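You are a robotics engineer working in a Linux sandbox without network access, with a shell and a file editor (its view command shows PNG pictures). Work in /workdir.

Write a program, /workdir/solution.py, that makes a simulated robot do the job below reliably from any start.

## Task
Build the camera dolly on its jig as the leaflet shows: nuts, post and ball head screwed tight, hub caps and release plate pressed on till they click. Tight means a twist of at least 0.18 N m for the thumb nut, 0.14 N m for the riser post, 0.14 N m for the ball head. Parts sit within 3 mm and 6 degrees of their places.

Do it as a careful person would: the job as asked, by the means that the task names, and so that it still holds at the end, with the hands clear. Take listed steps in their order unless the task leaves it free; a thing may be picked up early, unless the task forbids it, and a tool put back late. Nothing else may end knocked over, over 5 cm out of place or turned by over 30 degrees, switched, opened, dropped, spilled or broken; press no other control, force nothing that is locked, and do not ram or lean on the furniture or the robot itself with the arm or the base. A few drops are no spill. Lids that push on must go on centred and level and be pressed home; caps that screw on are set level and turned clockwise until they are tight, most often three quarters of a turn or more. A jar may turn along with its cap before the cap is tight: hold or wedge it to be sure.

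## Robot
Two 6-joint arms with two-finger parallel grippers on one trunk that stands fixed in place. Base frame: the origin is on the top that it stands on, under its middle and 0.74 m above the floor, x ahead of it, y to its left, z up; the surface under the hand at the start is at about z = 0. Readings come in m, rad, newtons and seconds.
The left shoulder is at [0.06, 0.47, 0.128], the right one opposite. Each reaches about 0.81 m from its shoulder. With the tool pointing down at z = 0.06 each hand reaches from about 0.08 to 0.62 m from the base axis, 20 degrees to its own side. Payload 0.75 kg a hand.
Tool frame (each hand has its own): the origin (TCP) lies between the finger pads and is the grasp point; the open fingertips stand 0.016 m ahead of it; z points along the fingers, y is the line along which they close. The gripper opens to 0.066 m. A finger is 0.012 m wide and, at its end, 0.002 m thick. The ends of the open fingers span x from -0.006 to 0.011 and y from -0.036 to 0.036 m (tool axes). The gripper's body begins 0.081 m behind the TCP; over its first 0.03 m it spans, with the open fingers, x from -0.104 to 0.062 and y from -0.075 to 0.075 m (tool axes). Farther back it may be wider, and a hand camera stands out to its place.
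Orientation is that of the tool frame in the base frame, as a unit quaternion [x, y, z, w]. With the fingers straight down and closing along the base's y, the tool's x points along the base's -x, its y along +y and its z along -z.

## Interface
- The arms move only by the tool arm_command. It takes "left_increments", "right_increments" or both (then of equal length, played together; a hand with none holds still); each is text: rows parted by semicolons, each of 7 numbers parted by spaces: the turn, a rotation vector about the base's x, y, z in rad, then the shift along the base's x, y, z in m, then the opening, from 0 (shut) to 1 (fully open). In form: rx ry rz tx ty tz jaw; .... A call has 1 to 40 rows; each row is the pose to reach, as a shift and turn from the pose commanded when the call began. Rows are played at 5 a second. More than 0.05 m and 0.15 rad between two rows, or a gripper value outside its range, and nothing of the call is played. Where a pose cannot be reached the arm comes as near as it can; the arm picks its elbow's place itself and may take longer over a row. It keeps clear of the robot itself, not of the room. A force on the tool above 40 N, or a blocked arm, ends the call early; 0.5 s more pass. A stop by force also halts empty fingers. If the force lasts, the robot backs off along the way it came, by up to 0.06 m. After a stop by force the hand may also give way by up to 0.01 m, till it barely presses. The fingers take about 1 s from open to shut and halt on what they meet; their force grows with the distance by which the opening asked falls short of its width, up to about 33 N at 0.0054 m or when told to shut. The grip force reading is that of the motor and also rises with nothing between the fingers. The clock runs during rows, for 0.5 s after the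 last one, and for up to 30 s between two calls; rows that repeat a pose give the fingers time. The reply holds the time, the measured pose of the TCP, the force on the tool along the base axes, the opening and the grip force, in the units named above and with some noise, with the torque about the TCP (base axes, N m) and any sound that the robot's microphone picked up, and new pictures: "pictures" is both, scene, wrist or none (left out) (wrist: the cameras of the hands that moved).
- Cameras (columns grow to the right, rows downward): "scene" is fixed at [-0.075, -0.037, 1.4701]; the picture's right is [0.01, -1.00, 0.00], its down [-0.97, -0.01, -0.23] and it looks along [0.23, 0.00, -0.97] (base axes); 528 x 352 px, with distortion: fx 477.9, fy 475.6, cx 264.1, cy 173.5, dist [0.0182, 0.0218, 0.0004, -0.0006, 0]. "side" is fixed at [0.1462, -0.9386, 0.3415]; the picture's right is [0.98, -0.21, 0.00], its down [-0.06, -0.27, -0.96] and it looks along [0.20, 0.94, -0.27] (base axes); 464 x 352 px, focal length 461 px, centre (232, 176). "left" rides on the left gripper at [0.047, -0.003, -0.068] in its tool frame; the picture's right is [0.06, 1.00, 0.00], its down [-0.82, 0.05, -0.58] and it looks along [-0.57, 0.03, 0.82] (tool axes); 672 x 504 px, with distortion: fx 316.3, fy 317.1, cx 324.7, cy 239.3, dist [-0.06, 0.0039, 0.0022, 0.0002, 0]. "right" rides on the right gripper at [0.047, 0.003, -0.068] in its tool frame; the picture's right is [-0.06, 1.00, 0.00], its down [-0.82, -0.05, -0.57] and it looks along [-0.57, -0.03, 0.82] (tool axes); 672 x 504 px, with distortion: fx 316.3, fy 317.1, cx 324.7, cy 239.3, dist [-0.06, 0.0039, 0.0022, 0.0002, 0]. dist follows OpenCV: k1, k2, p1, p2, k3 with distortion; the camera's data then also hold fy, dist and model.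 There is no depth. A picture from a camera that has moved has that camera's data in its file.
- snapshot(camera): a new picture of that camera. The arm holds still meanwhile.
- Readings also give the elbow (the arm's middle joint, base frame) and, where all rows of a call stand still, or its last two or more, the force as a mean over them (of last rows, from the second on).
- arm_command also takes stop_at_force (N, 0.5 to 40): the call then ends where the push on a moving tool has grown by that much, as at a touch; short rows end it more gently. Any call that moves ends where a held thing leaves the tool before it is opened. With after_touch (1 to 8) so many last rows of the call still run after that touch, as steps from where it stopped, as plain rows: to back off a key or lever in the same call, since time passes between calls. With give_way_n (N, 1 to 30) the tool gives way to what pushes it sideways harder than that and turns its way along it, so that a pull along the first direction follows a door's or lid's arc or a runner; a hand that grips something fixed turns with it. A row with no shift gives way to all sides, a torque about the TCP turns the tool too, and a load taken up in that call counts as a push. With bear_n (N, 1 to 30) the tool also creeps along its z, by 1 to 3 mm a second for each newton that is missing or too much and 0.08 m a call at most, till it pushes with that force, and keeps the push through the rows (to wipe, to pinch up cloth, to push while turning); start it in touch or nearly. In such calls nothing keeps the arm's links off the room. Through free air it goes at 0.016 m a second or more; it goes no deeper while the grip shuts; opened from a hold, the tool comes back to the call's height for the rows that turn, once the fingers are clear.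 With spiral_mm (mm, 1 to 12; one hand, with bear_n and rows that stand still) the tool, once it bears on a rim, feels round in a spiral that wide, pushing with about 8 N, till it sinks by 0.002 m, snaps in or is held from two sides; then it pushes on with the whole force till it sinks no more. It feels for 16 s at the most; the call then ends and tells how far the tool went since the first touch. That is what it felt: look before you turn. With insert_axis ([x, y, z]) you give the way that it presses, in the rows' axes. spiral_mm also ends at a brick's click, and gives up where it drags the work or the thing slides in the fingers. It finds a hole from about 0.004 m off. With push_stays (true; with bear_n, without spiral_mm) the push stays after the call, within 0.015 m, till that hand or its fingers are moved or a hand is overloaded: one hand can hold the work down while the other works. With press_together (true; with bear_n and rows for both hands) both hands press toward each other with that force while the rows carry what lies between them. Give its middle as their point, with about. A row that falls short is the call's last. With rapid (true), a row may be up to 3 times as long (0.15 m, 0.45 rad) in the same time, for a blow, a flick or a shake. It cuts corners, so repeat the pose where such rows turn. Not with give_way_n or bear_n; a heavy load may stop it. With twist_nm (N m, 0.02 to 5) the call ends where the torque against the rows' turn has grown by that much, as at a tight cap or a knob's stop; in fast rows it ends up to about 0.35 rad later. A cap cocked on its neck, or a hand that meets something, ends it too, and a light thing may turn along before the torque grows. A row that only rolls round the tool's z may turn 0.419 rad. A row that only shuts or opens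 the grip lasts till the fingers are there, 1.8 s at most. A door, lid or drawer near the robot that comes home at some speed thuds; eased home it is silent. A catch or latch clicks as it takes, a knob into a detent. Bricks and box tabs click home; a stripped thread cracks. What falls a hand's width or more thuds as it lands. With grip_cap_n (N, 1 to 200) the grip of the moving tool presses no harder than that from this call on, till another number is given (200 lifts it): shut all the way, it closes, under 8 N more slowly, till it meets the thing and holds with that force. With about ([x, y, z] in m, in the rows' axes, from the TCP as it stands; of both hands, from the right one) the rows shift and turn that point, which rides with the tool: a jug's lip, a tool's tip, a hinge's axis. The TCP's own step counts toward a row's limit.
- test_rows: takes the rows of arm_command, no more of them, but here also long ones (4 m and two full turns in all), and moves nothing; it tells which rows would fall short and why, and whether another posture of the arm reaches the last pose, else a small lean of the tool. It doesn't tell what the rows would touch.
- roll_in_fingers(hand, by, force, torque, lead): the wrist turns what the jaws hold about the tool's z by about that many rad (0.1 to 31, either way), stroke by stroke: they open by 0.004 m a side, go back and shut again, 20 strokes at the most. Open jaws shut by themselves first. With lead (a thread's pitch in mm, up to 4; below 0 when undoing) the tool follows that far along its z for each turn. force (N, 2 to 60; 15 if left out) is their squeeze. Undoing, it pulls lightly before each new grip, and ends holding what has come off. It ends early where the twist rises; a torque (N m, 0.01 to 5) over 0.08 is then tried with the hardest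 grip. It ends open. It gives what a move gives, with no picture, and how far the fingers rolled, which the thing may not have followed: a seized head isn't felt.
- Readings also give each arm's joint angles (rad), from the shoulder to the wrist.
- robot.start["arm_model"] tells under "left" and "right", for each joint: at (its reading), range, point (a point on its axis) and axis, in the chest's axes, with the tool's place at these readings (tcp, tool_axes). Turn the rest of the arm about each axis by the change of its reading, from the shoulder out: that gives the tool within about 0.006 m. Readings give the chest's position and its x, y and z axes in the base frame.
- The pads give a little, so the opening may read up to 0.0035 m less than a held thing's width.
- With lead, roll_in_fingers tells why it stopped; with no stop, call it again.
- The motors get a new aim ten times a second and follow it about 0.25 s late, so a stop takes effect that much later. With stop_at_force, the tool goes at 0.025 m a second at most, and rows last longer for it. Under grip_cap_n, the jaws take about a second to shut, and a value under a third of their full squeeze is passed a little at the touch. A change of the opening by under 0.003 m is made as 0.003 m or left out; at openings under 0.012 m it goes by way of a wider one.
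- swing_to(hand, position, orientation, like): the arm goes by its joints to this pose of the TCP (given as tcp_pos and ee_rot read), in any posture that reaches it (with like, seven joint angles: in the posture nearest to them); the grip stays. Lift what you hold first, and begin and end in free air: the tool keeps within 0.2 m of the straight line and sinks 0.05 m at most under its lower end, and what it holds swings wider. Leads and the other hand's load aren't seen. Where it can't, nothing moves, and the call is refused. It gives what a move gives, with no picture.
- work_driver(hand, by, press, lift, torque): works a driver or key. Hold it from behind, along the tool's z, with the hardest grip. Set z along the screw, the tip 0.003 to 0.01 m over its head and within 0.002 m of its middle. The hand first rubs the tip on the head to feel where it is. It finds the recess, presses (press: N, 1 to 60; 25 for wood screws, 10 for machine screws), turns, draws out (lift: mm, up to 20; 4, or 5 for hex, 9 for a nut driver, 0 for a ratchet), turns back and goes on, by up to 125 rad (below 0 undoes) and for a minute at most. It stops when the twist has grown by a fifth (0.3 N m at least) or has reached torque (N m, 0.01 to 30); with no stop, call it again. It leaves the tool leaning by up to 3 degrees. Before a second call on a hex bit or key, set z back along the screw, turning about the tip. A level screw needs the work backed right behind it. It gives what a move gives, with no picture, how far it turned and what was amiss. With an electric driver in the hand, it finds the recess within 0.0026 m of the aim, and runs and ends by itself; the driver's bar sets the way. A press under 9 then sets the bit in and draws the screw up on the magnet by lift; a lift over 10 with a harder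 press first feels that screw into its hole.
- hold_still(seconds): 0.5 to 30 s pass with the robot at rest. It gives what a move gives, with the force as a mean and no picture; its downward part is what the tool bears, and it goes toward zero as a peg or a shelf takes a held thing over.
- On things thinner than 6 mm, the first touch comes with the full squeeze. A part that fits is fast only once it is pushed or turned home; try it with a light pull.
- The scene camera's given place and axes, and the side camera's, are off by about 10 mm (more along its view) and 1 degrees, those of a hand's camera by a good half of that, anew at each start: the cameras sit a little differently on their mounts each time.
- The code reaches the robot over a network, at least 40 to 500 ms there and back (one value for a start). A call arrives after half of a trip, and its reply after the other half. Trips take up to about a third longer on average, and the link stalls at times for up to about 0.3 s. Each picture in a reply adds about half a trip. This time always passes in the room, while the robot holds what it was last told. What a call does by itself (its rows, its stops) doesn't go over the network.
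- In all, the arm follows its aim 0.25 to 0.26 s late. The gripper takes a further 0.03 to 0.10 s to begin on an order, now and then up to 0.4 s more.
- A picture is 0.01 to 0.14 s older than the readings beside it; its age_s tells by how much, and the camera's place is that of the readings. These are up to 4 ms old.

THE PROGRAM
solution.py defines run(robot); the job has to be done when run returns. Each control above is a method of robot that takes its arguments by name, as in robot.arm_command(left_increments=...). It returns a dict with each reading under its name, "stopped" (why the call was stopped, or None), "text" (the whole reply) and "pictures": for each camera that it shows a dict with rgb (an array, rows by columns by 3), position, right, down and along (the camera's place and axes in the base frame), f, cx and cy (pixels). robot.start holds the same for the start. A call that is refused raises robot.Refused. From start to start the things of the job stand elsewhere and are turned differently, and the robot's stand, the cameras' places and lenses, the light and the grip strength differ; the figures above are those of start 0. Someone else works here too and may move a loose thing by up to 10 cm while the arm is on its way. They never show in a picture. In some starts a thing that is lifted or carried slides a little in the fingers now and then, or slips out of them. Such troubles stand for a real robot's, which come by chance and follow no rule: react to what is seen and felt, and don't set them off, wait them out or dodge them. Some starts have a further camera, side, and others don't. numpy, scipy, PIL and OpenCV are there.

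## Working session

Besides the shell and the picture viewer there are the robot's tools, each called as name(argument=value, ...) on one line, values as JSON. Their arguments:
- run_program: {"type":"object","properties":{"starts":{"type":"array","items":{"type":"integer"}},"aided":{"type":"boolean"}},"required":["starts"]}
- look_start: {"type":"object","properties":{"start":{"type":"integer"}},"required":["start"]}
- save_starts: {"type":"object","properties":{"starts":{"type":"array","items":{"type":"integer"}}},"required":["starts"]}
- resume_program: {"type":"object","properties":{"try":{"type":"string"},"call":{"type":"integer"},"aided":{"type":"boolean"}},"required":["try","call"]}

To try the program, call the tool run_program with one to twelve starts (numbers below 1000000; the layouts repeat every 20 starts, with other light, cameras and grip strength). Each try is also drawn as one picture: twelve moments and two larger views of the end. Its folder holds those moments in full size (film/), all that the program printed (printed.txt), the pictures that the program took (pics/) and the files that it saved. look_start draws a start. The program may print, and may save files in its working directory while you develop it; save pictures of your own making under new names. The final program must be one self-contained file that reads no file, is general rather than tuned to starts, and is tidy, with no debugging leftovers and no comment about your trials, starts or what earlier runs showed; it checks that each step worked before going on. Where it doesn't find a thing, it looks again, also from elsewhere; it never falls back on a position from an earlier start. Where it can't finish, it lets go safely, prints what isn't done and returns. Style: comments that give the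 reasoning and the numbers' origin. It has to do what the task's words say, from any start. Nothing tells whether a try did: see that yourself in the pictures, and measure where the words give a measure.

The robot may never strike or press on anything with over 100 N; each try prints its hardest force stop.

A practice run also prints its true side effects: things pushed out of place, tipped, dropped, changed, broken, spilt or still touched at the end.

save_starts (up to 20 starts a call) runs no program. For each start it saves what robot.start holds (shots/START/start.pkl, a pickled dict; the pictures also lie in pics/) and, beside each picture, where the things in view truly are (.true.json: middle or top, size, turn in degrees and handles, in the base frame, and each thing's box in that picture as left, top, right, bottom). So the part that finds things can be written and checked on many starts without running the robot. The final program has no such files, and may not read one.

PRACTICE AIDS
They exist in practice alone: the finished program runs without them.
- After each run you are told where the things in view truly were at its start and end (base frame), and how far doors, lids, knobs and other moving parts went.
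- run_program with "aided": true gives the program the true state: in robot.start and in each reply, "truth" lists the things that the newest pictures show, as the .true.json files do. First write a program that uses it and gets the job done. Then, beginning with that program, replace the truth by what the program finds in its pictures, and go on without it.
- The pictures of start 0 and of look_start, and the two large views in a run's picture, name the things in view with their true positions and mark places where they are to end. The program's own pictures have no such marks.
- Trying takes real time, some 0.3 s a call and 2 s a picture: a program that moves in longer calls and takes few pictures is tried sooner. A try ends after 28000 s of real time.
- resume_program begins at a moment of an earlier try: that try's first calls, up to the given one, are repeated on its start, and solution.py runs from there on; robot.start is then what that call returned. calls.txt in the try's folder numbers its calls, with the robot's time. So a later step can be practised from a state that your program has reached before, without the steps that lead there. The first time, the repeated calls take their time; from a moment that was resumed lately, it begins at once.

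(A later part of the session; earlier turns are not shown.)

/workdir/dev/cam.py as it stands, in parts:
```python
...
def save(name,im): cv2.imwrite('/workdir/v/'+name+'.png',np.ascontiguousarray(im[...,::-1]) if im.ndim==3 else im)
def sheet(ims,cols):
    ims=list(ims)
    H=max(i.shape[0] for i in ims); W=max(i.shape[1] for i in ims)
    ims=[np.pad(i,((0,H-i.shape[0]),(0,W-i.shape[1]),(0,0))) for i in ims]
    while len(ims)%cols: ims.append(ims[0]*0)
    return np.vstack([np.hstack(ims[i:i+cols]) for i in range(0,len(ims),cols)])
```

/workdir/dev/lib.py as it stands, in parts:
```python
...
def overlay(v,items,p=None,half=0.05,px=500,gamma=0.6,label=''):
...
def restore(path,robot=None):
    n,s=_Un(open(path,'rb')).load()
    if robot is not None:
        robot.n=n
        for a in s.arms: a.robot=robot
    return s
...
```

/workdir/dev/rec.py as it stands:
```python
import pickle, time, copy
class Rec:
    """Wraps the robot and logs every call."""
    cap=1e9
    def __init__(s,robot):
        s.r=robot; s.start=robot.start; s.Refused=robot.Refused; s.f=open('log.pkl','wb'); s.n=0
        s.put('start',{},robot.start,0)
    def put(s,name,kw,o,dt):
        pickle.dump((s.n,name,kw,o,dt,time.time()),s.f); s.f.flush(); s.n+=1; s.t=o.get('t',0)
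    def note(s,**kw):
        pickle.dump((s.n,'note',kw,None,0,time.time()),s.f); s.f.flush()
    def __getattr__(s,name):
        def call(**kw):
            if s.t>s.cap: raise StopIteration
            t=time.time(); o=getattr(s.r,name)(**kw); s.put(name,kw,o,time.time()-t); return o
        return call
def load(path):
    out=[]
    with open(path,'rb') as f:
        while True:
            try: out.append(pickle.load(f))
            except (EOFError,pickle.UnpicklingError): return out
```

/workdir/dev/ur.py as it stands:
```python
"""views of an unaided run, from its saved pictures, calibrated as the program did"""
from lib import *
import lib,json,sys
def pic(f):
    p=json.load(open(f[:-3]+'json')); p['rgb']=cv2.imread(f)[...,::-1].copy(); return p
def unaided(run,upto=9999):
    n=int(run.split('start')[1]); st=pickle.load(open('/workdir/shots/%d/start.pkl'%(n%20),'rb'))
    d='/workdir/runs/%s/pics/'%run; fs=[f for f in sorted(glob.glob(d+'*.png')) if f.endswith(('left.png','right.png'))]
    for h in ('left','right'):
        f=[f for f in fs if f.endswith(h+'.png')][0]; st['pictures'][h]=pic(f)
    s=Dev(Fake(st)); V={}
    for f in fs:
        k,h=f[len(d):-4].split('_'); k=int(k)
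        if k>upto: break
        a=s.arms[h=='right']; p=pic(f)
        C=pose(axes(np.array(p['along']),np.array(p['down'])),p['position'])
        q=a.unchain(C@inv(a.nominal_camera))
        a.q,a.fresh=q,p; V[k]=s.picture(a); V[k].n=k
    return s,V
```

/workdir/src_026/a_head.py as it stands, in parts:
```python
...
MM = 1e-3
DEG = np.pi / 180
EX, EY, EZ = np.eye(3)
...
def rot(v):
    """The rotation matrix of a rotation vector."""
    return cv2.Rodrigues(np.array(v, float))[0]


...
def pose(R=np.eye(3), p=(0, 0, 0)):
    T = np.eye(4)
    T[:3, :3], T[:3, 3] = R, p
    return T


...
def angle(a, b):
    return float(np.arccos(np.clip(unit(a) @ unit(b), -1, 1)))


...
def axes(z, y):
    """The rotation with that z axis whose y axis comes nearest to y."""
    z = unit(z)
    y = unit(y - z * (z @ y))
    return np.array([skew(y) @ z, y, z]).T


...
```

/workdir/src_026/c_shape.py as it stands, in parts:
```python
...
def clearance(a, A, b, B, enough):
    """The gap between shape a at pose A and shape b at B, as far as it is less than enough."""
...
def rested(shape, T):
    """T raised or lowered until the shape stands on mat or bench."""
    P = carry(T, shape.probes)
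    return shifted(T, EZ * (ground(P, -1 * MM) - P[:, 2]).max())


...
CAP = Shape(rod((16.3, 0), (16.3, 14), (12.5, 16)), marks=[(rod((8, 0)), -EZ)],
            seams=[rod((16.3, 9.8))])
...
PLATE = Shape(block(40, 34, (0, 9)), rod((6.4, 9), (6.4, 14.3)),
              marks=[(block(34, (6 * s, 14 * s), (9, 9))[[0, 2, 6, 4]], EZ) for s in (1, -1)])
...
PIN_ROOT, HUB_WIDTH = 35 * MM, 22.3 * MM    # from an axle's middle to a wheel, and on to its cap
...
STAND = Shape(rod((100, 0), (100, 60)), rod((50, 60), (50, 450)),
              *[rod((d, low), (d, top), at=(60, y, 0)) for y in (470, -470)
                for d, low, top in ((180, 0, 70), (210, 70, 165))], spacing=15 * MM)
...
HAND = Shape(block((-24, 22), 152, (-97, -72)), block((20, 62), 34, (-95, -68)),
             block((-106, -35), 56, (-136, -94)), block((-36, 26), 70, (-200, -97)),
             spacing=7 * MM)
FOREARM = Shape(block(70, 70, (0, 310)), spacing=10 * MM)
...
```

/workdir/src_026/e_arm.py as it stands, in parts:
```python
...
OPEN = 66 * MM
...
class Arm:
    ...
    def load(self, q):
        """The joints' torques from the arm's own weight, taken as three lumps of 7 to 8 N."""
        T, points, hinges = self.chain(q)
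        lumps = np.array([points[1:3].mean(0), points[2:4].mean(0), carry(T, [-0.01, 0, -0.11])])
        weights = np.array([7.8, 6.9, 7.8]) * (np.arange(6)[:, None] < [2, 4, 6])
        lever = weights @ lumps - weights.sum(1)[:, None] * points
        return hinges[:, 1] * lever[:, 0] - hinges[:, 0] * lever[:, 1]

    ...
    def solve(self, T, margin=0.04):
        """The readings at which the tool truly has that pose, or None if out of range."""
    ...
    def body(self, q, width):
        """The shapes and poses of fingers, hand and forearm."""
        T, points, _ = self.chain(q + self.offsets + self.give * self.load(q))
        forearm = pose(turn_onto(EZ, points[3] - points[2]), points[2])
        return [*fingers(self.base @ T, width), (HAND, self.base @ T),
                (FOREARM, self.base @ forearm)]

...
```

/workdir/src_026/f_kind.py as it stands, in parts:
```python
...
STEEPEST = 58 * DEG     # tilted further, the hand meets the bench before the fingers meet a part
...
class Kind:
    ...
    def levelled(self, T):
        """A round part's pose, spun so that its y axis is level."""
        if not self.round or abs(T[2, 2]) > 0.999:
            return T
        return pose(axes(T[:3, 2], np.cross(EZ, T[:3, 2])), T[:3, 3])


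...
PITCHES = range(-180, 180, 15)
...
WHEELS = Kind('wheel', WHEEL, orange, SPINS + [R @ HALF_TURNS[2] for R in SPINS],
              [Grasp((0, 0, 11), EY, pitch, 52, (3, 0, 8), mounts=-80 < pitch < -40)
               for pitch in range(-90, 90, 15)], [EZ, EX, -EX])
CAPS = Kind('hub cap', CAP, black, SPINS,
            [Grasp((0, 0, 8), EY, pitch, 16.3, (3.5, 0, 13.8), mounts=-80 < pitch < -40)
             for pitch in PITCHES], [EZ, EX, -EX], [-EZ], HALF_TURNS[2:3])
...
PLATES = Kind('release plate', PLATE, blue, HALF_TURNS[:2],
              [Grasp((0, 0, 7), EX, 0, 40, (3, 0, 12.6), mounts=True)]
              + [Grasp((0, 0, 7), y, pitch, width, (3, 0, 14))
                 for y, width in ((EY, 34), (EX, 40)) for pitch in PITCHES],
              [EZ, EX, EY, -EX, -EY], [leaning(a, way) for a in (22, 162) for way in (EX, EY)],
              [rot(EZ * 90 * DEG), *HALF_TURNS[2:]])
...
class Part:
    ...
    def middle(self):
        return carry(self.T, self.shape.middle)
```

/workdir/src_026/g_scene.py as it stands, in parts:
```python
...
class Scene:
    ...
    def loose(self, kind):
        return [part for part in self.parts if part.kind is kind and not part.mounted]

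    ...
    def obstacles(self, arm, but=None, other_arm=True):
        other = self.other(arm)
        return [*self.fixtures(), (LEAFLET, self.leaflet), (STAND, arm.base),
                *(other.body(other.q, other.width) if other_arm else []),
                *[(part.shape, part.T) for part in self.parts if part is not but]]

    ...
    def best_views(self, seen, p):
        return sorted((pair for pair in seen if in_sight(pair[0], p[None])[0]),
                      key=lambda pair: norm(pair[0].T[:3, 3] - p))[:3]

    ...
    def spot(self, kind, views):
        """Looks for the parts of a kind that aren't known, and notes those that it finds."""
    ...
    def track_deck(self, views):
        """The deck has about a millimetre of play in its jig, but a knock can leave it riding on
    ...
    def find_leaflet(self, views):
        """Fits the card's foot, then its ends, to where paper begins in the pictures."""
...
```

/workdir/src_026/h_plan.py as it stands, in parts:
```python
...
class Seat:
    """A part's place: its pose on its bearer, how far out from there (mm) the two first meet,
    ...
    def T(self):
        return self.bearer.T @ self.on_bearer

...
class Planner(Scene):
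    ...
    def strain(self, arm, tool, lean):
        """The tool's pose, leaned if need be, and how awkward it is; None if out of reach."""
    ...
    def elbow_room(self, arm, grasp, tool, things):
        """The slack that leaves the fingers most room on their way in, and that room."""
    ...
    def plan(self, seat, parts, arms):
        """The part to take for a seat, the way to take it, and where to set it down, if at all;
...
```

View /workdir/runs/026_start79/film.png

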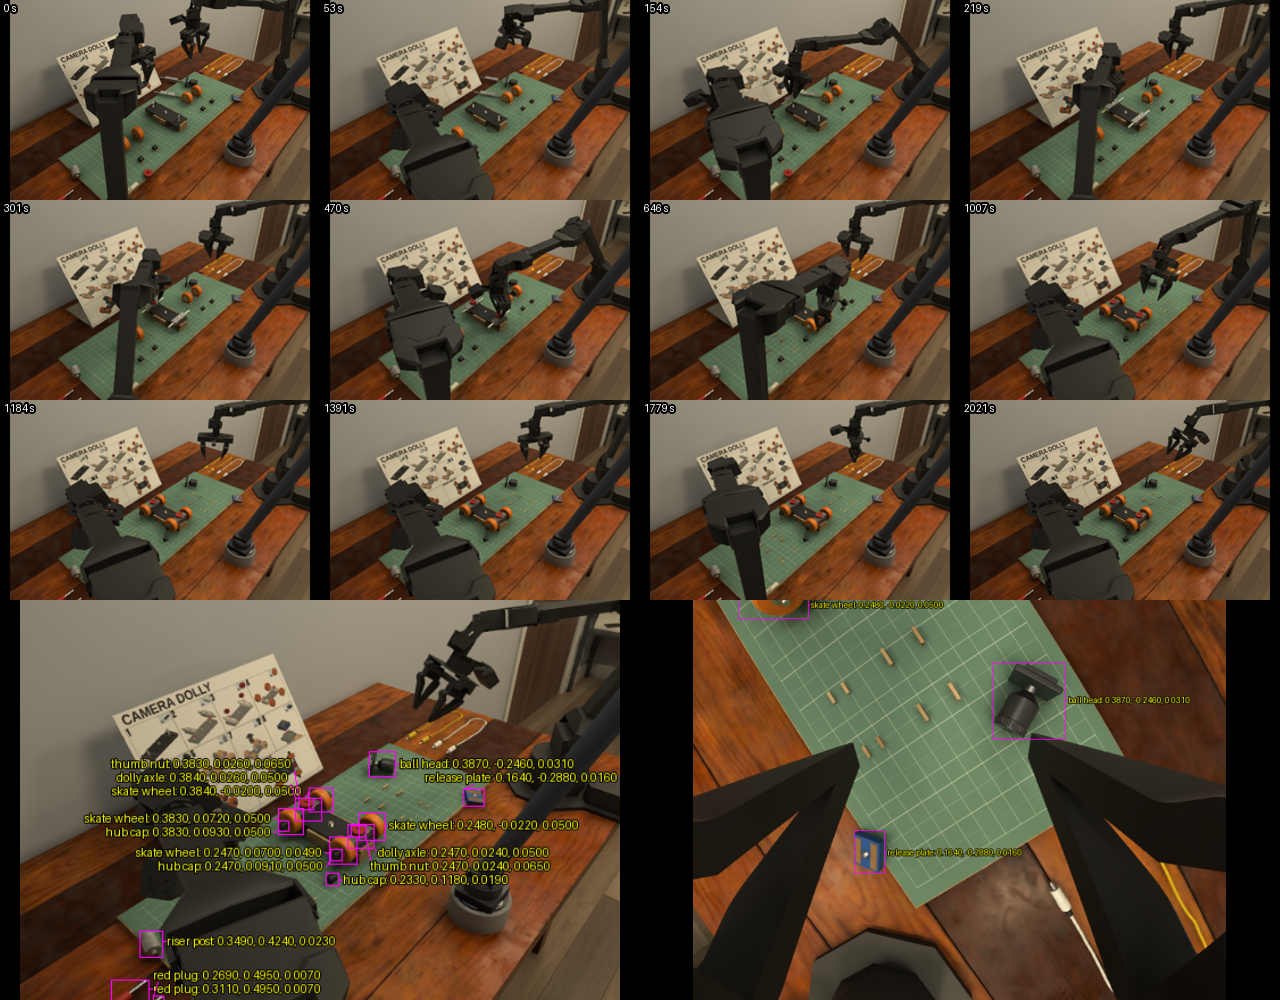

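```bash
cd /workdir; cat src/f_kind.py; cat dev/q1.py; sed -n 60,175p src/c_shape.py
```

```text
# ---------------------------------------------------------------------------------------------
# The kinds of part: how they can lie and how they can be held
# ---------------------------------------------------------------------------------------------

STEEPEST = 58 * DEG     # tilted further, the hand meets the bench before the fingers meet a part


class Grasp:
    """The tool's pose T on a part: the pads' point pad (mm, tool frame) comes to at (mm, part
    frame), the fingers close along y and are pitched about it (degrees) from straight behind.
    Some grasps can mount the part. With some it is set down tipped, to fall flat by itself."""

    def __init__(self, at, y, pitch, width, pad=(3, 0, 11), cost=0.0, mounts=False, behind=EZ,
                 tip=None):
        R = axes(rot(y * pitch * DEG) @ -behind, y)
        self.T = pose(R, (at - R @ pad) * MM)
        self.width, self.cost, self.mounts, self.tip = width * MM, cost, mounts, tip


class Kind:
    """turns map the shape onto itself, and twins nearly do. rests are the directions in the
    part that point up where it can be set down; others are those in which it may be found.
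    A screwed part has a torque to reach and a thread's lead. gloss is the share of a polished
    part that, upright, may mirror the ground rather than show its own tint."""

    def __init__(self, name, shape, tint, turns, grasps, rests, others=(), twins=(), torque=0,
                 lead=0, gloss=0):
        self.name, self.shape, self.tint, self.gloss = name, shape, tint, gloss
        self.torque, self.lead = torque, lead * MM
        self.round, self.reversible = len(turns) > 4, turns[-1][2, 2] < 0
        self.turns, self.twins = (np.array([pose(R, shape.middle - R @ shape.middle) for R in Rs])
                                  for Rs in (turns, twins))
        self.grasps = [g for g in grasps if all(
            clearance(shape, np.eye(4), *finger, MM) > 0
            for finger in fingers(g.T, g.width + 3 * MM))]
        self.rests = [unit(up) for up in rests]
        self.ups = self.rests + [unit(up) for up in others]

    def lying(self, up, count):
        """Orientations with that direction up, all round the compass."""
        R = turn_onto(up, EZ) if up[2] > -0.999 else rot(EY * np.pi)
        same = sum(norm(turn[:3, :3] @ up - up) < 1e-3 for turn in self.turns)
        return [rot(EZ * 2 * np.pi * k / count) @ R for k in range(max(count // same, 1))]

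    def levelled(self, T):
        """A round part's pose, spun so that its y axis is level."""
        if not self.round or abs(T[2, 2]) > 0.999:
            return T
        return pose(axes(T[:3, 2], np.cross(EZ, T[:3, 2])), T[:3, 3])


def leaning(degrees, towards=EX):
    return EZ * np.cos(degrees * DEG) + towards * np.sin(degrees * DEG)


SPINS = [rot(EZ * k * 15 * DEG) for k in range(24)]
HALF_TURNS = [rot(axis * np.pi) for axis in (0 * EZ, EZ, EY, EX)]
PITCHES = range(-180, 180, 15)
ON_AXIS = (0, 0, 10)    # what is to be screwed is held on the axis that the wrist rolls about

# An axle that lies on its side is rolled past its tipping point (36 degrees) and let go.
AXLES = Kind('axle', AXLE, silver, HALF_TURNS,
             [Grasp((x, 0, 10.5), EY, pitch, 22, cost=abs(x) / 40, mounts=not x and abs(pitch) < 20)
              for x in (0, 14, -14, 27, -27) for pitch in (0, 15, -15, 35, -35)]
             + [Grasp((x, 5, 8), EZ, 0, 16, cost=abs(x) / 40, behind=EY,
                      tip=pose(rot(EX * 44 * DEG))) for x in (0, 20, -20)]
             + [Grasp((x, 0, 8), EY, 0, 8, pad=(3, 0, 13), cost=2) for x in (46, -46)],
             [EZ], [EY])
NUTS = Kind('thumb nut', NUT, red, SPINS,
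            [Grasp((0, 0, 10.5), EY, 0, 28, ON_AXIS, mounts=True)]
            + [Grasp((0, 0, 9.5 if abs(pitch) <= 90 else 6.3), EY, pitch, 28, (3, 0, 12))
               for pitch in PITCHES],
            [EZ, EX, -EX], [leaning(a) for a in (25, 50, 130, 155, 180)], HALF_TURNS[2:3],
            torque=0.18, lead=1)
# Wheels and caps go on with the hand leaning outward and its camera over the pin.
WHEELS = Kind('wheel', WHEEL, orange, SPINS + [R @ HALF_TURNS[2] for R in SPINS],
              [Grasp((0, 0, 11), EY, pitch, 52, (3, 0, 8), mounts=-80 < pitch < -40)
               for pitch in range(-90, 90, 15)], [EZ, EX, -EX])
CAPS = Kind('hub cap', CAP, black, SPINS,
            [Grasp((0, 0, 8), EY, pitch, 16.3, (3.5, 0, 13.8), mounts=-80 < pitch < -40)
             for pitch in PITCHES], [EZ, EX, -EX], [-EZ], HALF_TURNS[2:3])
POSTS = Kind('riser post', POST, silver, SPINS,
             [Grasp((0, 0, 25), EY, 0, 24.8, ON_AXIS, mounts=True)]
             + [Grasp((0, 0, 21), EY, pitch, 24.8, (3, 0, 10)) for pitch in PITCHES],
             [EZ, EX, -EX], [], HALF_TURNS[2:3], torque=0.14, lead=1.6, gloss=0.6)
# The ball head lies on its base's rim and its clamp's edge, 78 degrees from upright.
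HEADS = Kind('ball head', HEAD, black, HALF_TURNS[:2],
             [Grasp((0, 0, 50), y, 0, width, ON_AXIS, mounts=True)
              for y, width in ((EY, 43.4), (EX, 46.7))]
             + [Grasp((0, 0, 50), y, pitch, width, (3, 0, 9), cost=1.5)
                for y, width in ((EY, 43.4), (EX, 46.7)) for pitch in PITCHES]
             + [Grasp((0, 0, 20), R[:, 0], pitch * s, 34.2, (3, 0, 10))
                for R in SPINS[:12] for pitch in (42, 50, 65, 80, 130) for s in (1, -1)],
             [EZ] + [leaning(78, way) for way in (EX, EY, -EX, -EY)],
             [-EZ, leaning(68, unit(EX + EY)), leaning(68, unit(EX - EY))], SPINS[1:12],
             torque=0.14, lead=1.6)
# The plate goes on held by its ends, where the clamp's stops are lower than its rails.
PLATES = Kind('release plate', PLATE, blue, HALF_TURNS[:2],
              [Grasp((0, 0, 7), EX, 0, 40, (3, 0, 12.6), mounts=True)]
              + [Grasp((0, 0, 7), y, pitch, width, (3, 0, 14))
                 for y, width in ((EY, 34), (EX, 40)) for pitch in PITCHES],
              [EZ, EX, EY, -EX, -EY], [leaning(a, way) for a in (22, 162) for way in (EX, EY)],
              [rot(EZ * 90 * DEG), *HALF_TURNS[2:]])
DECKS = Kind('deck', DECK, lambda rgb: np.maximum(black(rgb), silver(rgb)), HALF_TURNS[:1], [], [])
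COUNTS = {AXLES: 2, NUTS: 2, WHEELS: 4, CAPS: 4, POSTS: 1, HEADS: 1, PLATES: 1}


class Part:
    """seat is the seat that it is on, if any; it is mounted once it is known to be fast there."""

    def __init__(self, kind, T):
        self.kind, self.shape, self.T = kind, kind.shape, T
        self.seat, self.mounted = None, False

    @property
    def middle(self):
        return carry(self.T, self.shape.middle)
from p1 import *
def scene(n):
    """the scene as surveyed in the latest run on that layout"""
    run=[r for r in sorted(glob.glob('/workdir/runs/0[12]*_start*')) if int(r.split('start')[1])%20==n%20 and os.path.exists(r+'/c00.ck') or r.endswith('start%d'%n) and glob.glob(r+'/c*.ck')][-1]
    return restore(sorted(glob.glob(run+'/c*.ck'))[0])
                       < np.where(a > b, 1, t).min(1, initial=1))
        return hidden

    def contour(self, eye):
        """Which edge points show from there, and for those on an outline the way out of it."""
        ray = eye - self.points
        one, other = (ray * self.n).sum(1) > 0, (ray * self.m).sum(1) > 0
        i = np.flatnonzero((one != other) | (one & self.sharp))
        i = i[~self.hides(self.points[i], eye)]
        return i, (self.n + self.m)[i] * (one != other)[i, None]


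def clearance(a, A, b, B, enough):
    """The gap between shape a at pose A and shape b at B, as far as it is less than enough."""
    for one, other, T in ((a, b, inv(B) @ A), (b, a, inv(A) @ B)):
        P = carry(T, one.probes)
        P = P[np.all((P > other.low - enough) & (P < other.high + enough), axis=1)]
        if len(P):
            enough = min(enough, other.distance(P).min())
    return enough


def ground(points, beyond=0.0):
    """The height of mat or bench under points."""
    return MAT_Z * np.all(np.abs(points[..., :2]) < MAT_HALF + beyond, axis=-1)


def rested(shape, T):
    """T raised or lowered until the shape stands on mat or bench."""
    P = carry(T, shape.probes)
    return shifted(T, EZ * (ground(P, -1 * MM) - P[:, 2]).max())


# A part's z axis points back along the way that it goes on, from the face that leads.
AXLE = Shape(block(70, 22, (0, 16)),
             *[rod((8, 35 * s), (8, 66.3 * s), (6, 67.3 * s), axis=0, at=(0, 0, 8))
               for s in (1, -1)], marks=[(rod((7, 16)), EZ), (rod((7, 0)), -EZ)])
NUT = Shape(rod((26.8, 4), (28.8, 5), (28.8, 13), (26.8, 14)), rod((15, 0), (15, 4)),
            marks=[(rod((7, 14)), EZ), (rod((7, 0)), -EZ)])
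WHEEL = Shape(rod((46, 0), (52, 3), (52, 19), (46, 22)),
              marks=[(rod((d, z)), n) for d in (8.2, 22) for z, n in ((0, -EZ), (22, EZ))])
CAP = Shape(rod((16.3, 0), (16.3, 14), (12.5, 16)), marks=[(rod((8, 0)), -EZ)],
            seams=[rod((16.3, 9.8))])
POST = Shape(rod((24.8, 0), (24.8, 36)), rod((9.5, 36), (9.5, 44)), marks=[(rod((9.5, 0)), -EZ)],
             seams=[rod((24.8, 10)), rod((24.8, 32))])
HEAD = Shape(rod((34.2, 0), (34.2, 33), (26, 36)), rod((23, 36), (17, 40), (10, 42.5)),
             rod((10, 42), (10, 46.7)), block(46.7, 43.4, (46.7, 52.5)),
             *[block(32, (17.8 * s, 21.2 * s), (52.5, 56.5)) for s in (1, -1)],
             *[block((20.8 * s, 23.3 * s), 15, (52.5, 55.3)) for s in (1, -1)],
             marks=[(rod((9.5, 0)), -EZ)])
PLATE = Shape(block(40, 34, (0, 9)), rod((6.4, 9), (6.4, 14.3)),
              marks=[(block(34, (6 * s, 14 * s), (9, 9))[[0, 2, 6, 4]], EZ) for s in (1, -1)])

# The deck and its jig, in the mat's frame.
STUD_X, CHANNEL_Z, DECK_Z = 68 * MM, 41.5 * MM, 44.5 * MM
PIN_Z = 50.2 * MM       # the height at which wheels and caps slide onto the axles most freely
PIN_ROOT, HUB_WIDTH = 35 * MM, 22.3 * MM    # from an axle's middle to a wheel, and on to its cap
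DECK = Shape(block(170, 64, (33.5, 41.5)), block(112, 64, (41.5, 44.5)),
             *[block((80 * s, 85 * s), 64, (41.5, 44.5)) for s in (1, -1)],
             *[rod((6, 41.5), (6, 68), (4, 69), at=(68 * s, 0, 0)) for s in (1, -1)],
             rod((9.5, 44.5), (9.5, 53)))
JIG = Shape(block(184, 49, (11, 33.5)),
            *[block(64, (32.7 * s, 38.5 * s), (11, 40.5)) for s in (1, -1)],
            *[block((85.7 * s, 92 * s), 40, (33.5, 40.5)) for s in (1, -1)])
CRADLES = [Shape(*[block((near * s, far * s), length, (11, top)) + np.array([x, y, 0]) * MM
                   for s in (1, -1)], spacing=3 * MM)
           for x, near, far, length, top in ((5, 17, 21, 18, 18), (-80, 6.5, 11.5, 14.4, 14))
           for y in (-220, -150, 150, 220)]
# The leaflet is an A3 card that leans back by 29 degrees from its foot, with a prop behind it.
LEAFLET = Shape(np.r_[block((0, 144), 420, (0, 0)), block((144, 144), 420, (260, 260))],
                spacing=8 * MM)
# The robot's mast, the arms' feet and the room that it keeps round its shoulders (base frame).
STAND = Shape(rod((100, 0), (100, 60)), rod((50, 60), (50, 450)),
              *[rod((d, low), (d, top), at=(60, y, 0)) for y in (470, -470)
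                for d, low, top in ((180, 0, 70), (210, 70, 165))], spacing=15 * MM)


def finger(side):
    """A shut finger in the tool's frame. Only its end is pad; behind that it falls back."""
    def solid(*sections):
        return np.concatenate([block(x, (y[0] * side, y[1] * side), (z, z))
                               for z, x, y in sections])
    return Shape(solid((16, (-3, 9), (0, 2)), (0, (-8.5, 12.5), (1.5, 9.5)),
                       (-22, (-16, 17), (3.5, 20)), (-55, (-27, 22), (6, 30))),
                 solid((-26, (10, 20), (5, 21)), (-40, (10, 30), (5, 29)),
                       (-75, (-22, 24), (5, 31))), spacing=3 * MM)


FINGERS = {1: finger(1), -1: finger(-1)}
# The fingers' rail, the hand's camera, the housing on the other side, and the wrist.
HAND = Shape(block((-24, 22), 152, (-97, -72)), block((20, 62), 34, (-95, -68)),
             block((-106, -35), 56, (-136, -94)), block((-36, 26), 70, (-200, -97)),
             spacing=7 * MM)
FOREARM = Shape(block(70, 70, (0, 310)), spacing=10 * MM)


def fingers(tool, width):
    return [(FINGERS[s], tool @ pose(p=EY * s * width / 2)) for s in (1, -1)]
```

```bash
cd /workdir/dev; cat cs.py; python3 cs.py 026_start79 339 345 0.6
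```

```text
"""cs.py RUN a b [scale]: contact sheet of a run's saved pictures numbered a..b"""
import cv2,glob,sys,numpy as np
run,a,b=sys.argv[1],int(sys.argv[2]),int(sys.argv[3]); k=float(sys.argv[4]) if len(sys.argv)>4 else 0.5
fs=[f for f in sorted(glob.glob('/workdir/runs/%s/pics/*.png'%run)) if a<=int(f.split('/')[-1].split('_')[0])<=b]
ims=[cv2.resize((255*(cv2.imread(f)/255.)**0.7).astype(np.uint8),(int(672*k),int(504*k)),interpolation=cv2.INTER_AREA) for f in fs]
for im,f in zip(ims,fs): cv2.putText(im,f.split('/')[-1][:-4],(5,20),0,0.6,(0,255,255),2)
n=max(1,int(2/k+0.01))
while len(ims)%n: ims.append(0*ims[0])
cv2.imwrite('/workdir/v/a.png',np.vstack([np.hstack(ims[i:i+n]) for i in range(0,len(ims),n)]))
```

View /workdir/v/a.png

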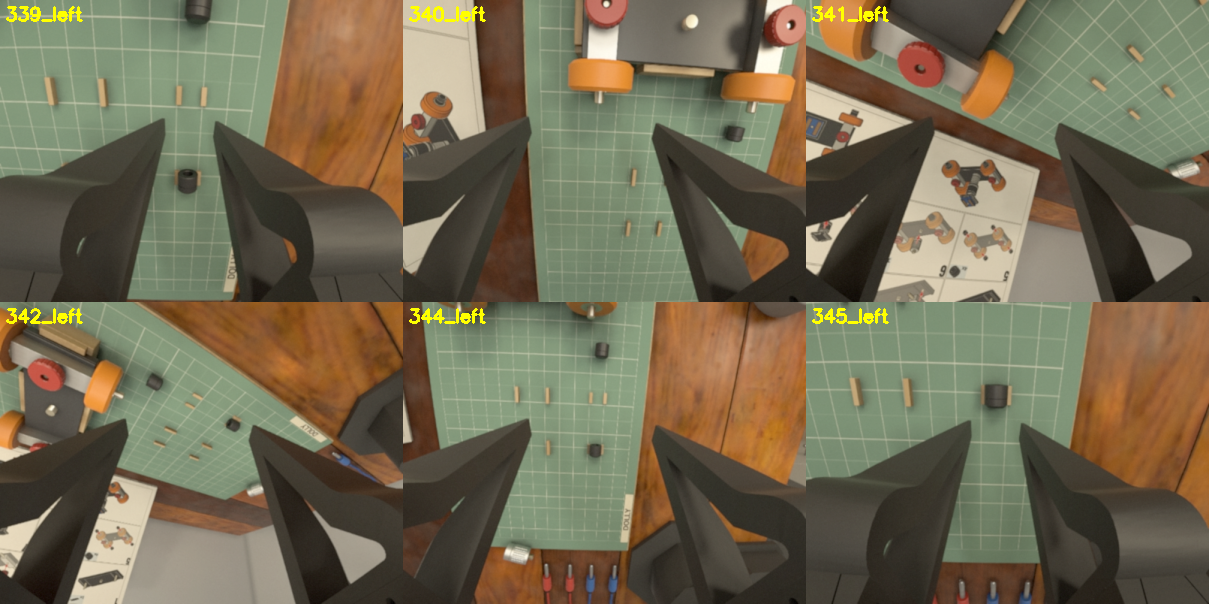

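```bash
cd /workdir/dev; cat p1.py; ls ../runs/023_start59 | grep ck | tr '\n' ' '; cat > r4.py <<'EOF'
from lib import *
import lib
lib.trace=lambda *a: print(*a)
s=restore('/workdir/runs/023_start59/c11.ck')
print([(p.kind.name,p.mounted,np.round(p.middle*1e3)) for p in s.parts])
cap=s.loose(CAPS)[0]
R=axes(EY,EX); cap.T=rested(CAP,pose(R,np.array([-0.082,0.093,0])-R@CAP.middle)); cap.T=CAPS.levelled(cap.T)
names={id(v):k for k,v in vars(lib).items() if isinstance(v,Shape)}
for a in s.arms:
    things=s.obstacles(a,cap,False)
    for g,p in zip(CAPS.grasps,PITCHES):
        for turn in CAPS.turns:
            tool=cap.T@turn@g.T
            tilt=angle(tool[:3,2],-EZ)
            if tilt<STEEPEST and abs(tool[2,1])<0.6:
                r=s.strain(a,tool,4*DEG)
                if r is None: continue
                q=a.solve(r[0]); movers=a.body(q,g.width+4*MM)
                w=min((clearance(sh,Tm,*th,0.03)-6*MM*(sh in (HAND,FOREARM)),names.get(id(sh),'finger'),names.get(id(th[0]),'?')) for sh,Tm in movers for th in things)
                er=s.elbow_room(a,g,r[0],things)
                if er[1]>0 or abs(tool[2,1])<0.05: print(a.name,p,'tilt %.0f'%(tilt/DEG),tool[:3,2],'roll %.2f'%tool[2,1],'%.1f %s %s'%(w[0]*1e3,*w[1:]),np.array(er)*1e3)
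EOF
python3 r4.py
```

```text
from lib import *
import sys,json,os
def survey(run,count=14):
    log=load(run+'/log.pkl'); s=Scene(Fake(log[0][3])); views=[]
    for n,name,kw,o,dt,tm in log:
        if o is None or len(views)>=count: continue
        for a in s.arms: a.take(o)
        for a in s.arms:
            if a.fresh is not None: views.append(s.picture(a))
    for v in views[2:]:
        if not v.on_grid: v.arm.locate(v,True)
    return s,views
def truth(n):
    T={}
    for f in glob.glob(f'/workdir/shots/{n%20}/pics/*.true.json'):
        J=json.load(open(f)); J=J['things'] if isinstance(J,dict) else J
        for t in J: T[(t['name'],tuple(t['centre']))]=t
    org=[np.array(k[1])*[1,1,0] for k in T if 'deck' in k[0]][0]
    return [dict(t,centre=np.array(t['centre'])-org) for t in T.values()]
if __name__=='__main__':
  ims=[]
  for run in sys.argv[1:]:
    n=int(run.split('start')[1]); s,views=survey('../runs/'+run); t0=time.process_time(); s.find_leaflet(views); tr=truth(n); s.track_deck(views[2:]); s.spot_in_cradles(views[2:]); print(len(s.parts),gap(s.deck.T,np.eye(4))*1e3,end=' ')
    print('start',n,'leaflet',s.leaflet[:2,3]*1e3,'%.0f'%(rotvec(s.leaflet[:3,:3])[2]/DEG),'offgrid',[i for i,v in enumerate(views) if not v.on_grid])
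    for kind in (NUTS,PLATES,AXLES,HEADS,POSTS):
        found=s.spot(kind,views[2:]); line=[]
        for sc,p in sorted(found,key=lambda f:-f[0]):
            t=min([t for t in tr if kind.name in t['name']],key=lambda t:norm(t['centre']-p.middle)); e=(p.middle-t['centre'])*1e3
            if p in s.parts:
                tilt=angle(p.T[:3,2],EZ)/DEG
                line.append('%.2f(%.0f,%.0f,%.0f|%.0f/%d)'%(sc,*e,tilt,t['tilt']) if kind not in (WHEELS,CAPS) else '%.2f(%.1f%s)'%(sc,norm(e),'' if kind is WHEELS or p.T[1,2]*p.T[1,3]>0 else ' FLIP'))
                if kind not in (WHEELS,CAPS):
                    v=min((v for v in views[2:] if in_sight(v,p.middle[None])[0]),key=lambda v:norm(v.T[:3,3]-p.middle)); ims.append(overlay(v,[(p.shape,p.T)],p.middle,p.shape.radius*1.25,180,label=n))
            elif norm(e)>15 and sc>0.3: line.append('x%.2f[%.0f,%.0f]'%(sc,*p.middle[:2]*1e3))
        print('  ',kind.name[-4:],'' if len(s.loose(kind))==COUNTS[kind] else 'MISSING',*line[:4],end='')
    print('   cpu %.0f'%(time.process_time()-t0))
  save('a',sheet(ims,7))
c00.ck c01.ck c02.ck c03.ck c04.ck c05.ck c06.ck c07.ck c08.ck c09.ck c10.ck c11.ck c12.ck c13.ck c14.ck [('wheel', True, array([-66.00, -48.00,  50.00])), ('wheel', True, array([ 69.00, -44.00,  50.00])), ('wheel', True, array([68.00, 48.00, 50.00])), ('wheel', True, array([-68.00,  44.00,  50.00])), ('hub cap', True, array([ 70.00, -63.00,  50.00])), ('hub cap', False, array([ -80.00, -150.00,   19.00])), ('hub cap', True, array([68.00, 67.00, 50.00])), ('hub cap', True, array([-69.00,  63.00,  50.00])), ('thumb nut', True, array([-67.00,  -2.00,  64.00])), ('thumb nut', True, array([69.00,  2.00, 65.00])), ('release plate', False, array([-149.00, -313.00,   18.00])), ('axle', True, array([68.00,  2.00, 50.00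])), ('axle', True, array([-67.00,  -2.00,  49.00])), ('ball head', False, array([  72.00, -271.00,   31.00])), ('riser post', False, array([ 34.00, 398.00,  23.00]))]
left -135 tilt 45 [ 0.00  0.71 -0.71] roll 0.00 -19.2 HAND NUT [0.00 0.00]
left -120 tilt 30 [ 0.00  0.50 -0.87] roll 0.00 -13.8 HAND NUT [0.00 0.00]
left -105 tilt 15 [ 0.00  0.26 -0.97] roll 0.00 -4.4 finger CAP [0.00 0.00]
left -90 tilt 0 [ 0.00 -0.00 -1.00] roll 0.00 5.6 finger CAP [5.00 5.00]
left -90 tilt 15 [-0.26 -0.00 -0.97] roll 0.26 5.8 finger CAP [5.00 5.00]
left -90 tilt 30 [-0.50 -0.00 -0.87] roll 0.50 6.1 finger CAP [2.00 2.00]
left -90 tilt 30 [ 0.50 -0.00 -0.87] roll -0.50 9.6 finger CAP [2.00 2.00]
left -75 tilt 15 [ 0.00 -0.26 -0.97] roll 0.00 15.8 finger CAP [5.00 5.00]
left -75 tilt 21 [-0.25 -0.26 -0.93] roll 0.26 16.2 finger CAP [5.00 4.55]
left -60 tilt 30 [ 0.00 -0.50 -0.87] roll 0.00 20.9 finger CAP [5.00 5.00]
left -60 tilt 33 [-0.22 -0.50 -0.84] roll 0.26 19.8 finger ? [3.50 3.50]
left -45 tilt 45 [ 0.00 -0.71 -0.71] roll 0.00 9.4 HAND ? [5.00 4.95]
left 45 tilt 45 [ 0.00 -0.71 -0.71] roll 0.00 15.6 HAND ? [5.00 5.00]
left 45 tilt 47 [-0.18 -0.71 -0.68] roll -0.26 14.6 HAND ? [2.00 2.00]
left 60 tilt 30 [ 0.00 -0.50 -0.87] roll 0.00 18.3 finger CAP [5.00 5.00]
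left 60 tilt 33 [-0.22 -0.50 -0.84] roll -0.26 19.4 finger CAP [5.00 3.73]
left 75 tilt 21 [ 0.25 -0.26 -0.93] roll 0.26 12.6 finger CAP [5.00 4.80]
left 75 tilt 15 [ 0.00 -0.26 -0.97] roll 0.00 12.2 finger CAP [5.00 5.00]
left 75 tilt 21 [-0.25 -0.26 -0.93] roll -0.26 12.0 finger CAP [5.00 4.80]
left 90 tilt 30 [ 0.50 -0.00 -0.87] roll 0.50 5.2 finger CAP [2.00 2.00]
left 90 tilt 15 [ 0.26 -0.00 -0.97] roll 0.26 3.1 finger CAP [5.00 3.14]
left 90 tilt 0 [ 0.00 -0.00 -1.00] roll 0.00 1.7 finger CAP [5.00 1.91]
left 90 tilt 15 [-0.26 -0.00 -0.97] roll -0.26 3.4 finger CAP [5.00 4.35]
left 90 tilt 30 [-0.50 -0.00 -0.87] roll -0.50 3.8 finger CAP [2.00 2.00]
left 105 tilt 15 [ 0.00  0.26 -0.97] roll 0.00 -7.1 finger CAP [0.00 0.00]
left 120 tilt 30 [ 0.00  0.50 -0.87] roll 0.00 -15.0 HAND WHEEL [0.00 0.00]
left 135 tilt 45 [ 0.00  0.71 -0.71] roll 0.00 -26.8 HAND WHEEL [0.00 0.00]
right -135 tilt 45 [ 0.00  0.71 -0.71] roll 0.00 -19.2 HAND NUT [0.00 0.00]
right -120 tilt 30 [ 0.00  0.50 -0.87] roll 0.00 -13.8 HAND NUT [0.00 0.00]
right -105 tilt 15 [ 0.00  0.26 -0.97] roll 0.00 -4.4 finger CAP [0.00 0.00]
right -90 tilt 30 [ 0.50 -0.00 -0.87] roll -0.50 7.7 finger CAP [2.00 2.00]
right -90 tilt 15 [ 0.26 -0.00 -0.97] roll -0.26 5.8 finger CAP [5.00 3.97]
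right 105 tilt 15 [ 0.00  0.26 -0.97] roll 0.00 -7.1 finger CAP [0.00 0.00]
right 120 tilt 30 [ 0.00  0.50 -0.87] roll 0.00 -15.0 HAND WHEEL [0.00 0.00]
right 135 tilt 45 [ 0.00  0.71 -0.71] roll 0.00 -26.8 HAND WHEEL [0.00 0.00]
```

```bash
cd /workdir/dev; cat > r5.py <<'EOF'
from ur import *
s,V=unaided('026_start79',476)
print([k for k,v in V.items() if not v.on_grid])
for a in s.arms: a.robot=None
pickle.dump((s.arms,{k:v for k,v in V.items() if k>=337 or k<24}),open('/tmp/u79.pkl','wb'))
EOF
time python3 r5.py; cat > r6.py <<'EOF'
from lib import *
import lib
lib.trace=lambda *a: print(*a)
arms,V=pickle.load(open('/tmp/u79.pkl','rb'))
s=restore('/workdir/runs/023_start59/c11.ck'); s.arms=arms
for v in V.values(): v.width=OPEN; v.robot=[(STAND,v.arm.base)]
s.find_leaflet([V[k] for k in V if 0<k<24]); print(s.leaflet[:2,3])
s.track_deck([V[428],V[429]])
cap=s.loose(CAPS)[0]; s.parts.remove(cap)
for p in s.parts:
    if p.kind is PLATES: p.T=rested(PLATE,pose(rot(EZ*49*DEG),[-0.148,-0.313,0]))
wheel=[p for p in s.parts if p.kind is WHEELS and p.middle[0]<0 and p.middle[1]<0][0]
seat=Seat(CAPS, wheel, pose(p=EZ * HUB_WIDTH), 10, 3)
ims=[]
for ks in ([342,344],[432,433],range(434,447),[451,452],[458,459]):
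    views=[V[k] for k in ks if k in V]; s.decoys=[]
    print('--',list(ks)); s.spot(CAPS,views)
    for cap in s.loose(CAPS):
        print(cap.T[:3,2],cap.middle*1e3)
        for v,_ in s.best_views([(v,0) for v in views],cap.middle)[:2]: ims.append(overlay(v,[(CAP,cap.T)],cap.middle,0.03,250,label=v.n))
        print('PLAN',s.plan(seat,[cap],[s.arms[1]]) is not None)
        s.parts.remove(cap)
save('a',sheet(ims,5))
EOF
python3 r6.py
```

```text
[]
[0.19 0.01]
  deck first 0.53 others []
  deck 0.53 518 [ 0.58 -0.36  0.02  0.71 -0.60 12.80]
-- [342, 344]
   twin 2.4 2.4
   twin 13.9 10.9
   twin 4.3 1.0
   twin 10.1 1.7
   twin 6.4 4.7
   twin 7.1 6.5
   twin -0.7 -3.1
   twin -0.1 0.4
   twin -2.6 -0.7
spot hub cap 0.60 [15.88 31.85 19.15] [-1.00  0.00  0.00] 1
spot hub cap 0.60 [-81.76  93.78  19.14] [-1.00 -0.01 -0.00] 0
spot hub cap 0.56 [-79.52 221.21  19.15] [1.00 0.00 0.00] 0
spot hub cap 0.55 [-80.39 220.66  18.99] [ 0.00 -0.00  1.00] 0
spot hub cap 0.53 [-81.72  92.97  19.14] [-1.00  0.02 -0.00] 0
[-0.05 -1.00  0.00] [15.88 31.85 19.15]
PLAN False
-- [432, 433]
   twin 7.8 6.1
spot hub cap 0.58 [-81.62  93.60  19.15] [-1.00  0.01  0.00] 1
[0.06 1.00 0.00] [-81.62  93.60  19.15]
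plan hub cap 1 12.5 left pick 2.5 slack 5.0 tilt 45 [-81.62  93.60  19.15] [ -42.00 -115.00   11.00]
PLAN True
-- [434, 435, 436, 437, 438, 439, 440, 441, 442, 443, 444, 445, 446]
   twin 31.4 29.3
   twin 1.3 1.3
   twin 4.1 2.6
   twin 0.7 1.0
   twin 1.9 1.2
   twin -2.4 -4.8
   twin 2.0 1.7
   twin -2.5 -4.3
   twin -2.2 -4.9
   twin 4.7 3.2
   twin -3.3 -4.7
   twin 5.5 3.9
   twin 1.6 -1.9
   twin -5.9 -9.6
spot hub cap 0.72 [-81.60  93.83  19.12] [-1.00 -0.00 -0.00] 1
spot hub cap 0.64 [-9.47 32.27 20.59] [-0.98 -0.00  0.20] 0
spot hub cap 0.60 [-10.72 -32.42  20.67] [-0.98 -0.00  0.21] 0
spot hub cap 0.55 [-153.81 -330.03    8.15] [-1.00 -0.00 -0.00] 0
[ 0.05  1.00 -0.00] [-81.60  93.83  19.12]
plan hub cap 1 12.5 left pick 2.6 slack 5.0 tilt 45 [-81.60  93.83  19.12] [ -42.00 -115.00   11.00]
PLAN True
-- [451, 452]
   twin 5.1 3.1
   twin 13.3 12.8
   twin 1.7 0.6
   twin 19.2 13.6
   twin 3.0 0.9
spot hub cap 0.68 [-81.63  93.84  19.13] [ 1.00  0.01 -0.00] 1
spot hub cap 0.54 [-42.45  29.87  19.15] [-1.00  0.00 -0.00] 0
[ 0.02  1.00 -0.00] [-81.63  93.84  19.13]
plan hub cap 1 12.6 left pick 2.7 slack 5.0 tilt 45 [-81.63  93.84  19.13] [ -42.00 -115.00   11.00]
PLAN True
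-- [458, 459]
   twin 12.3 7.3
   twin 5.7 -0.2
   twin 1.2 0.5
spot hub cap 0.63 [ -0.39 -33.80  21.29] [0.95 0.00 0.32] 1
spot hub cap 0.63 [-81.62  93.66  19.15] [-1.00  0.01  0.00] 0
[-0.01  0.95  0.32] [ -0.39 -33.80  21.29]
PLAN False
real	0m19.974s
user	0m10.133s
sys	0m1.820s
```

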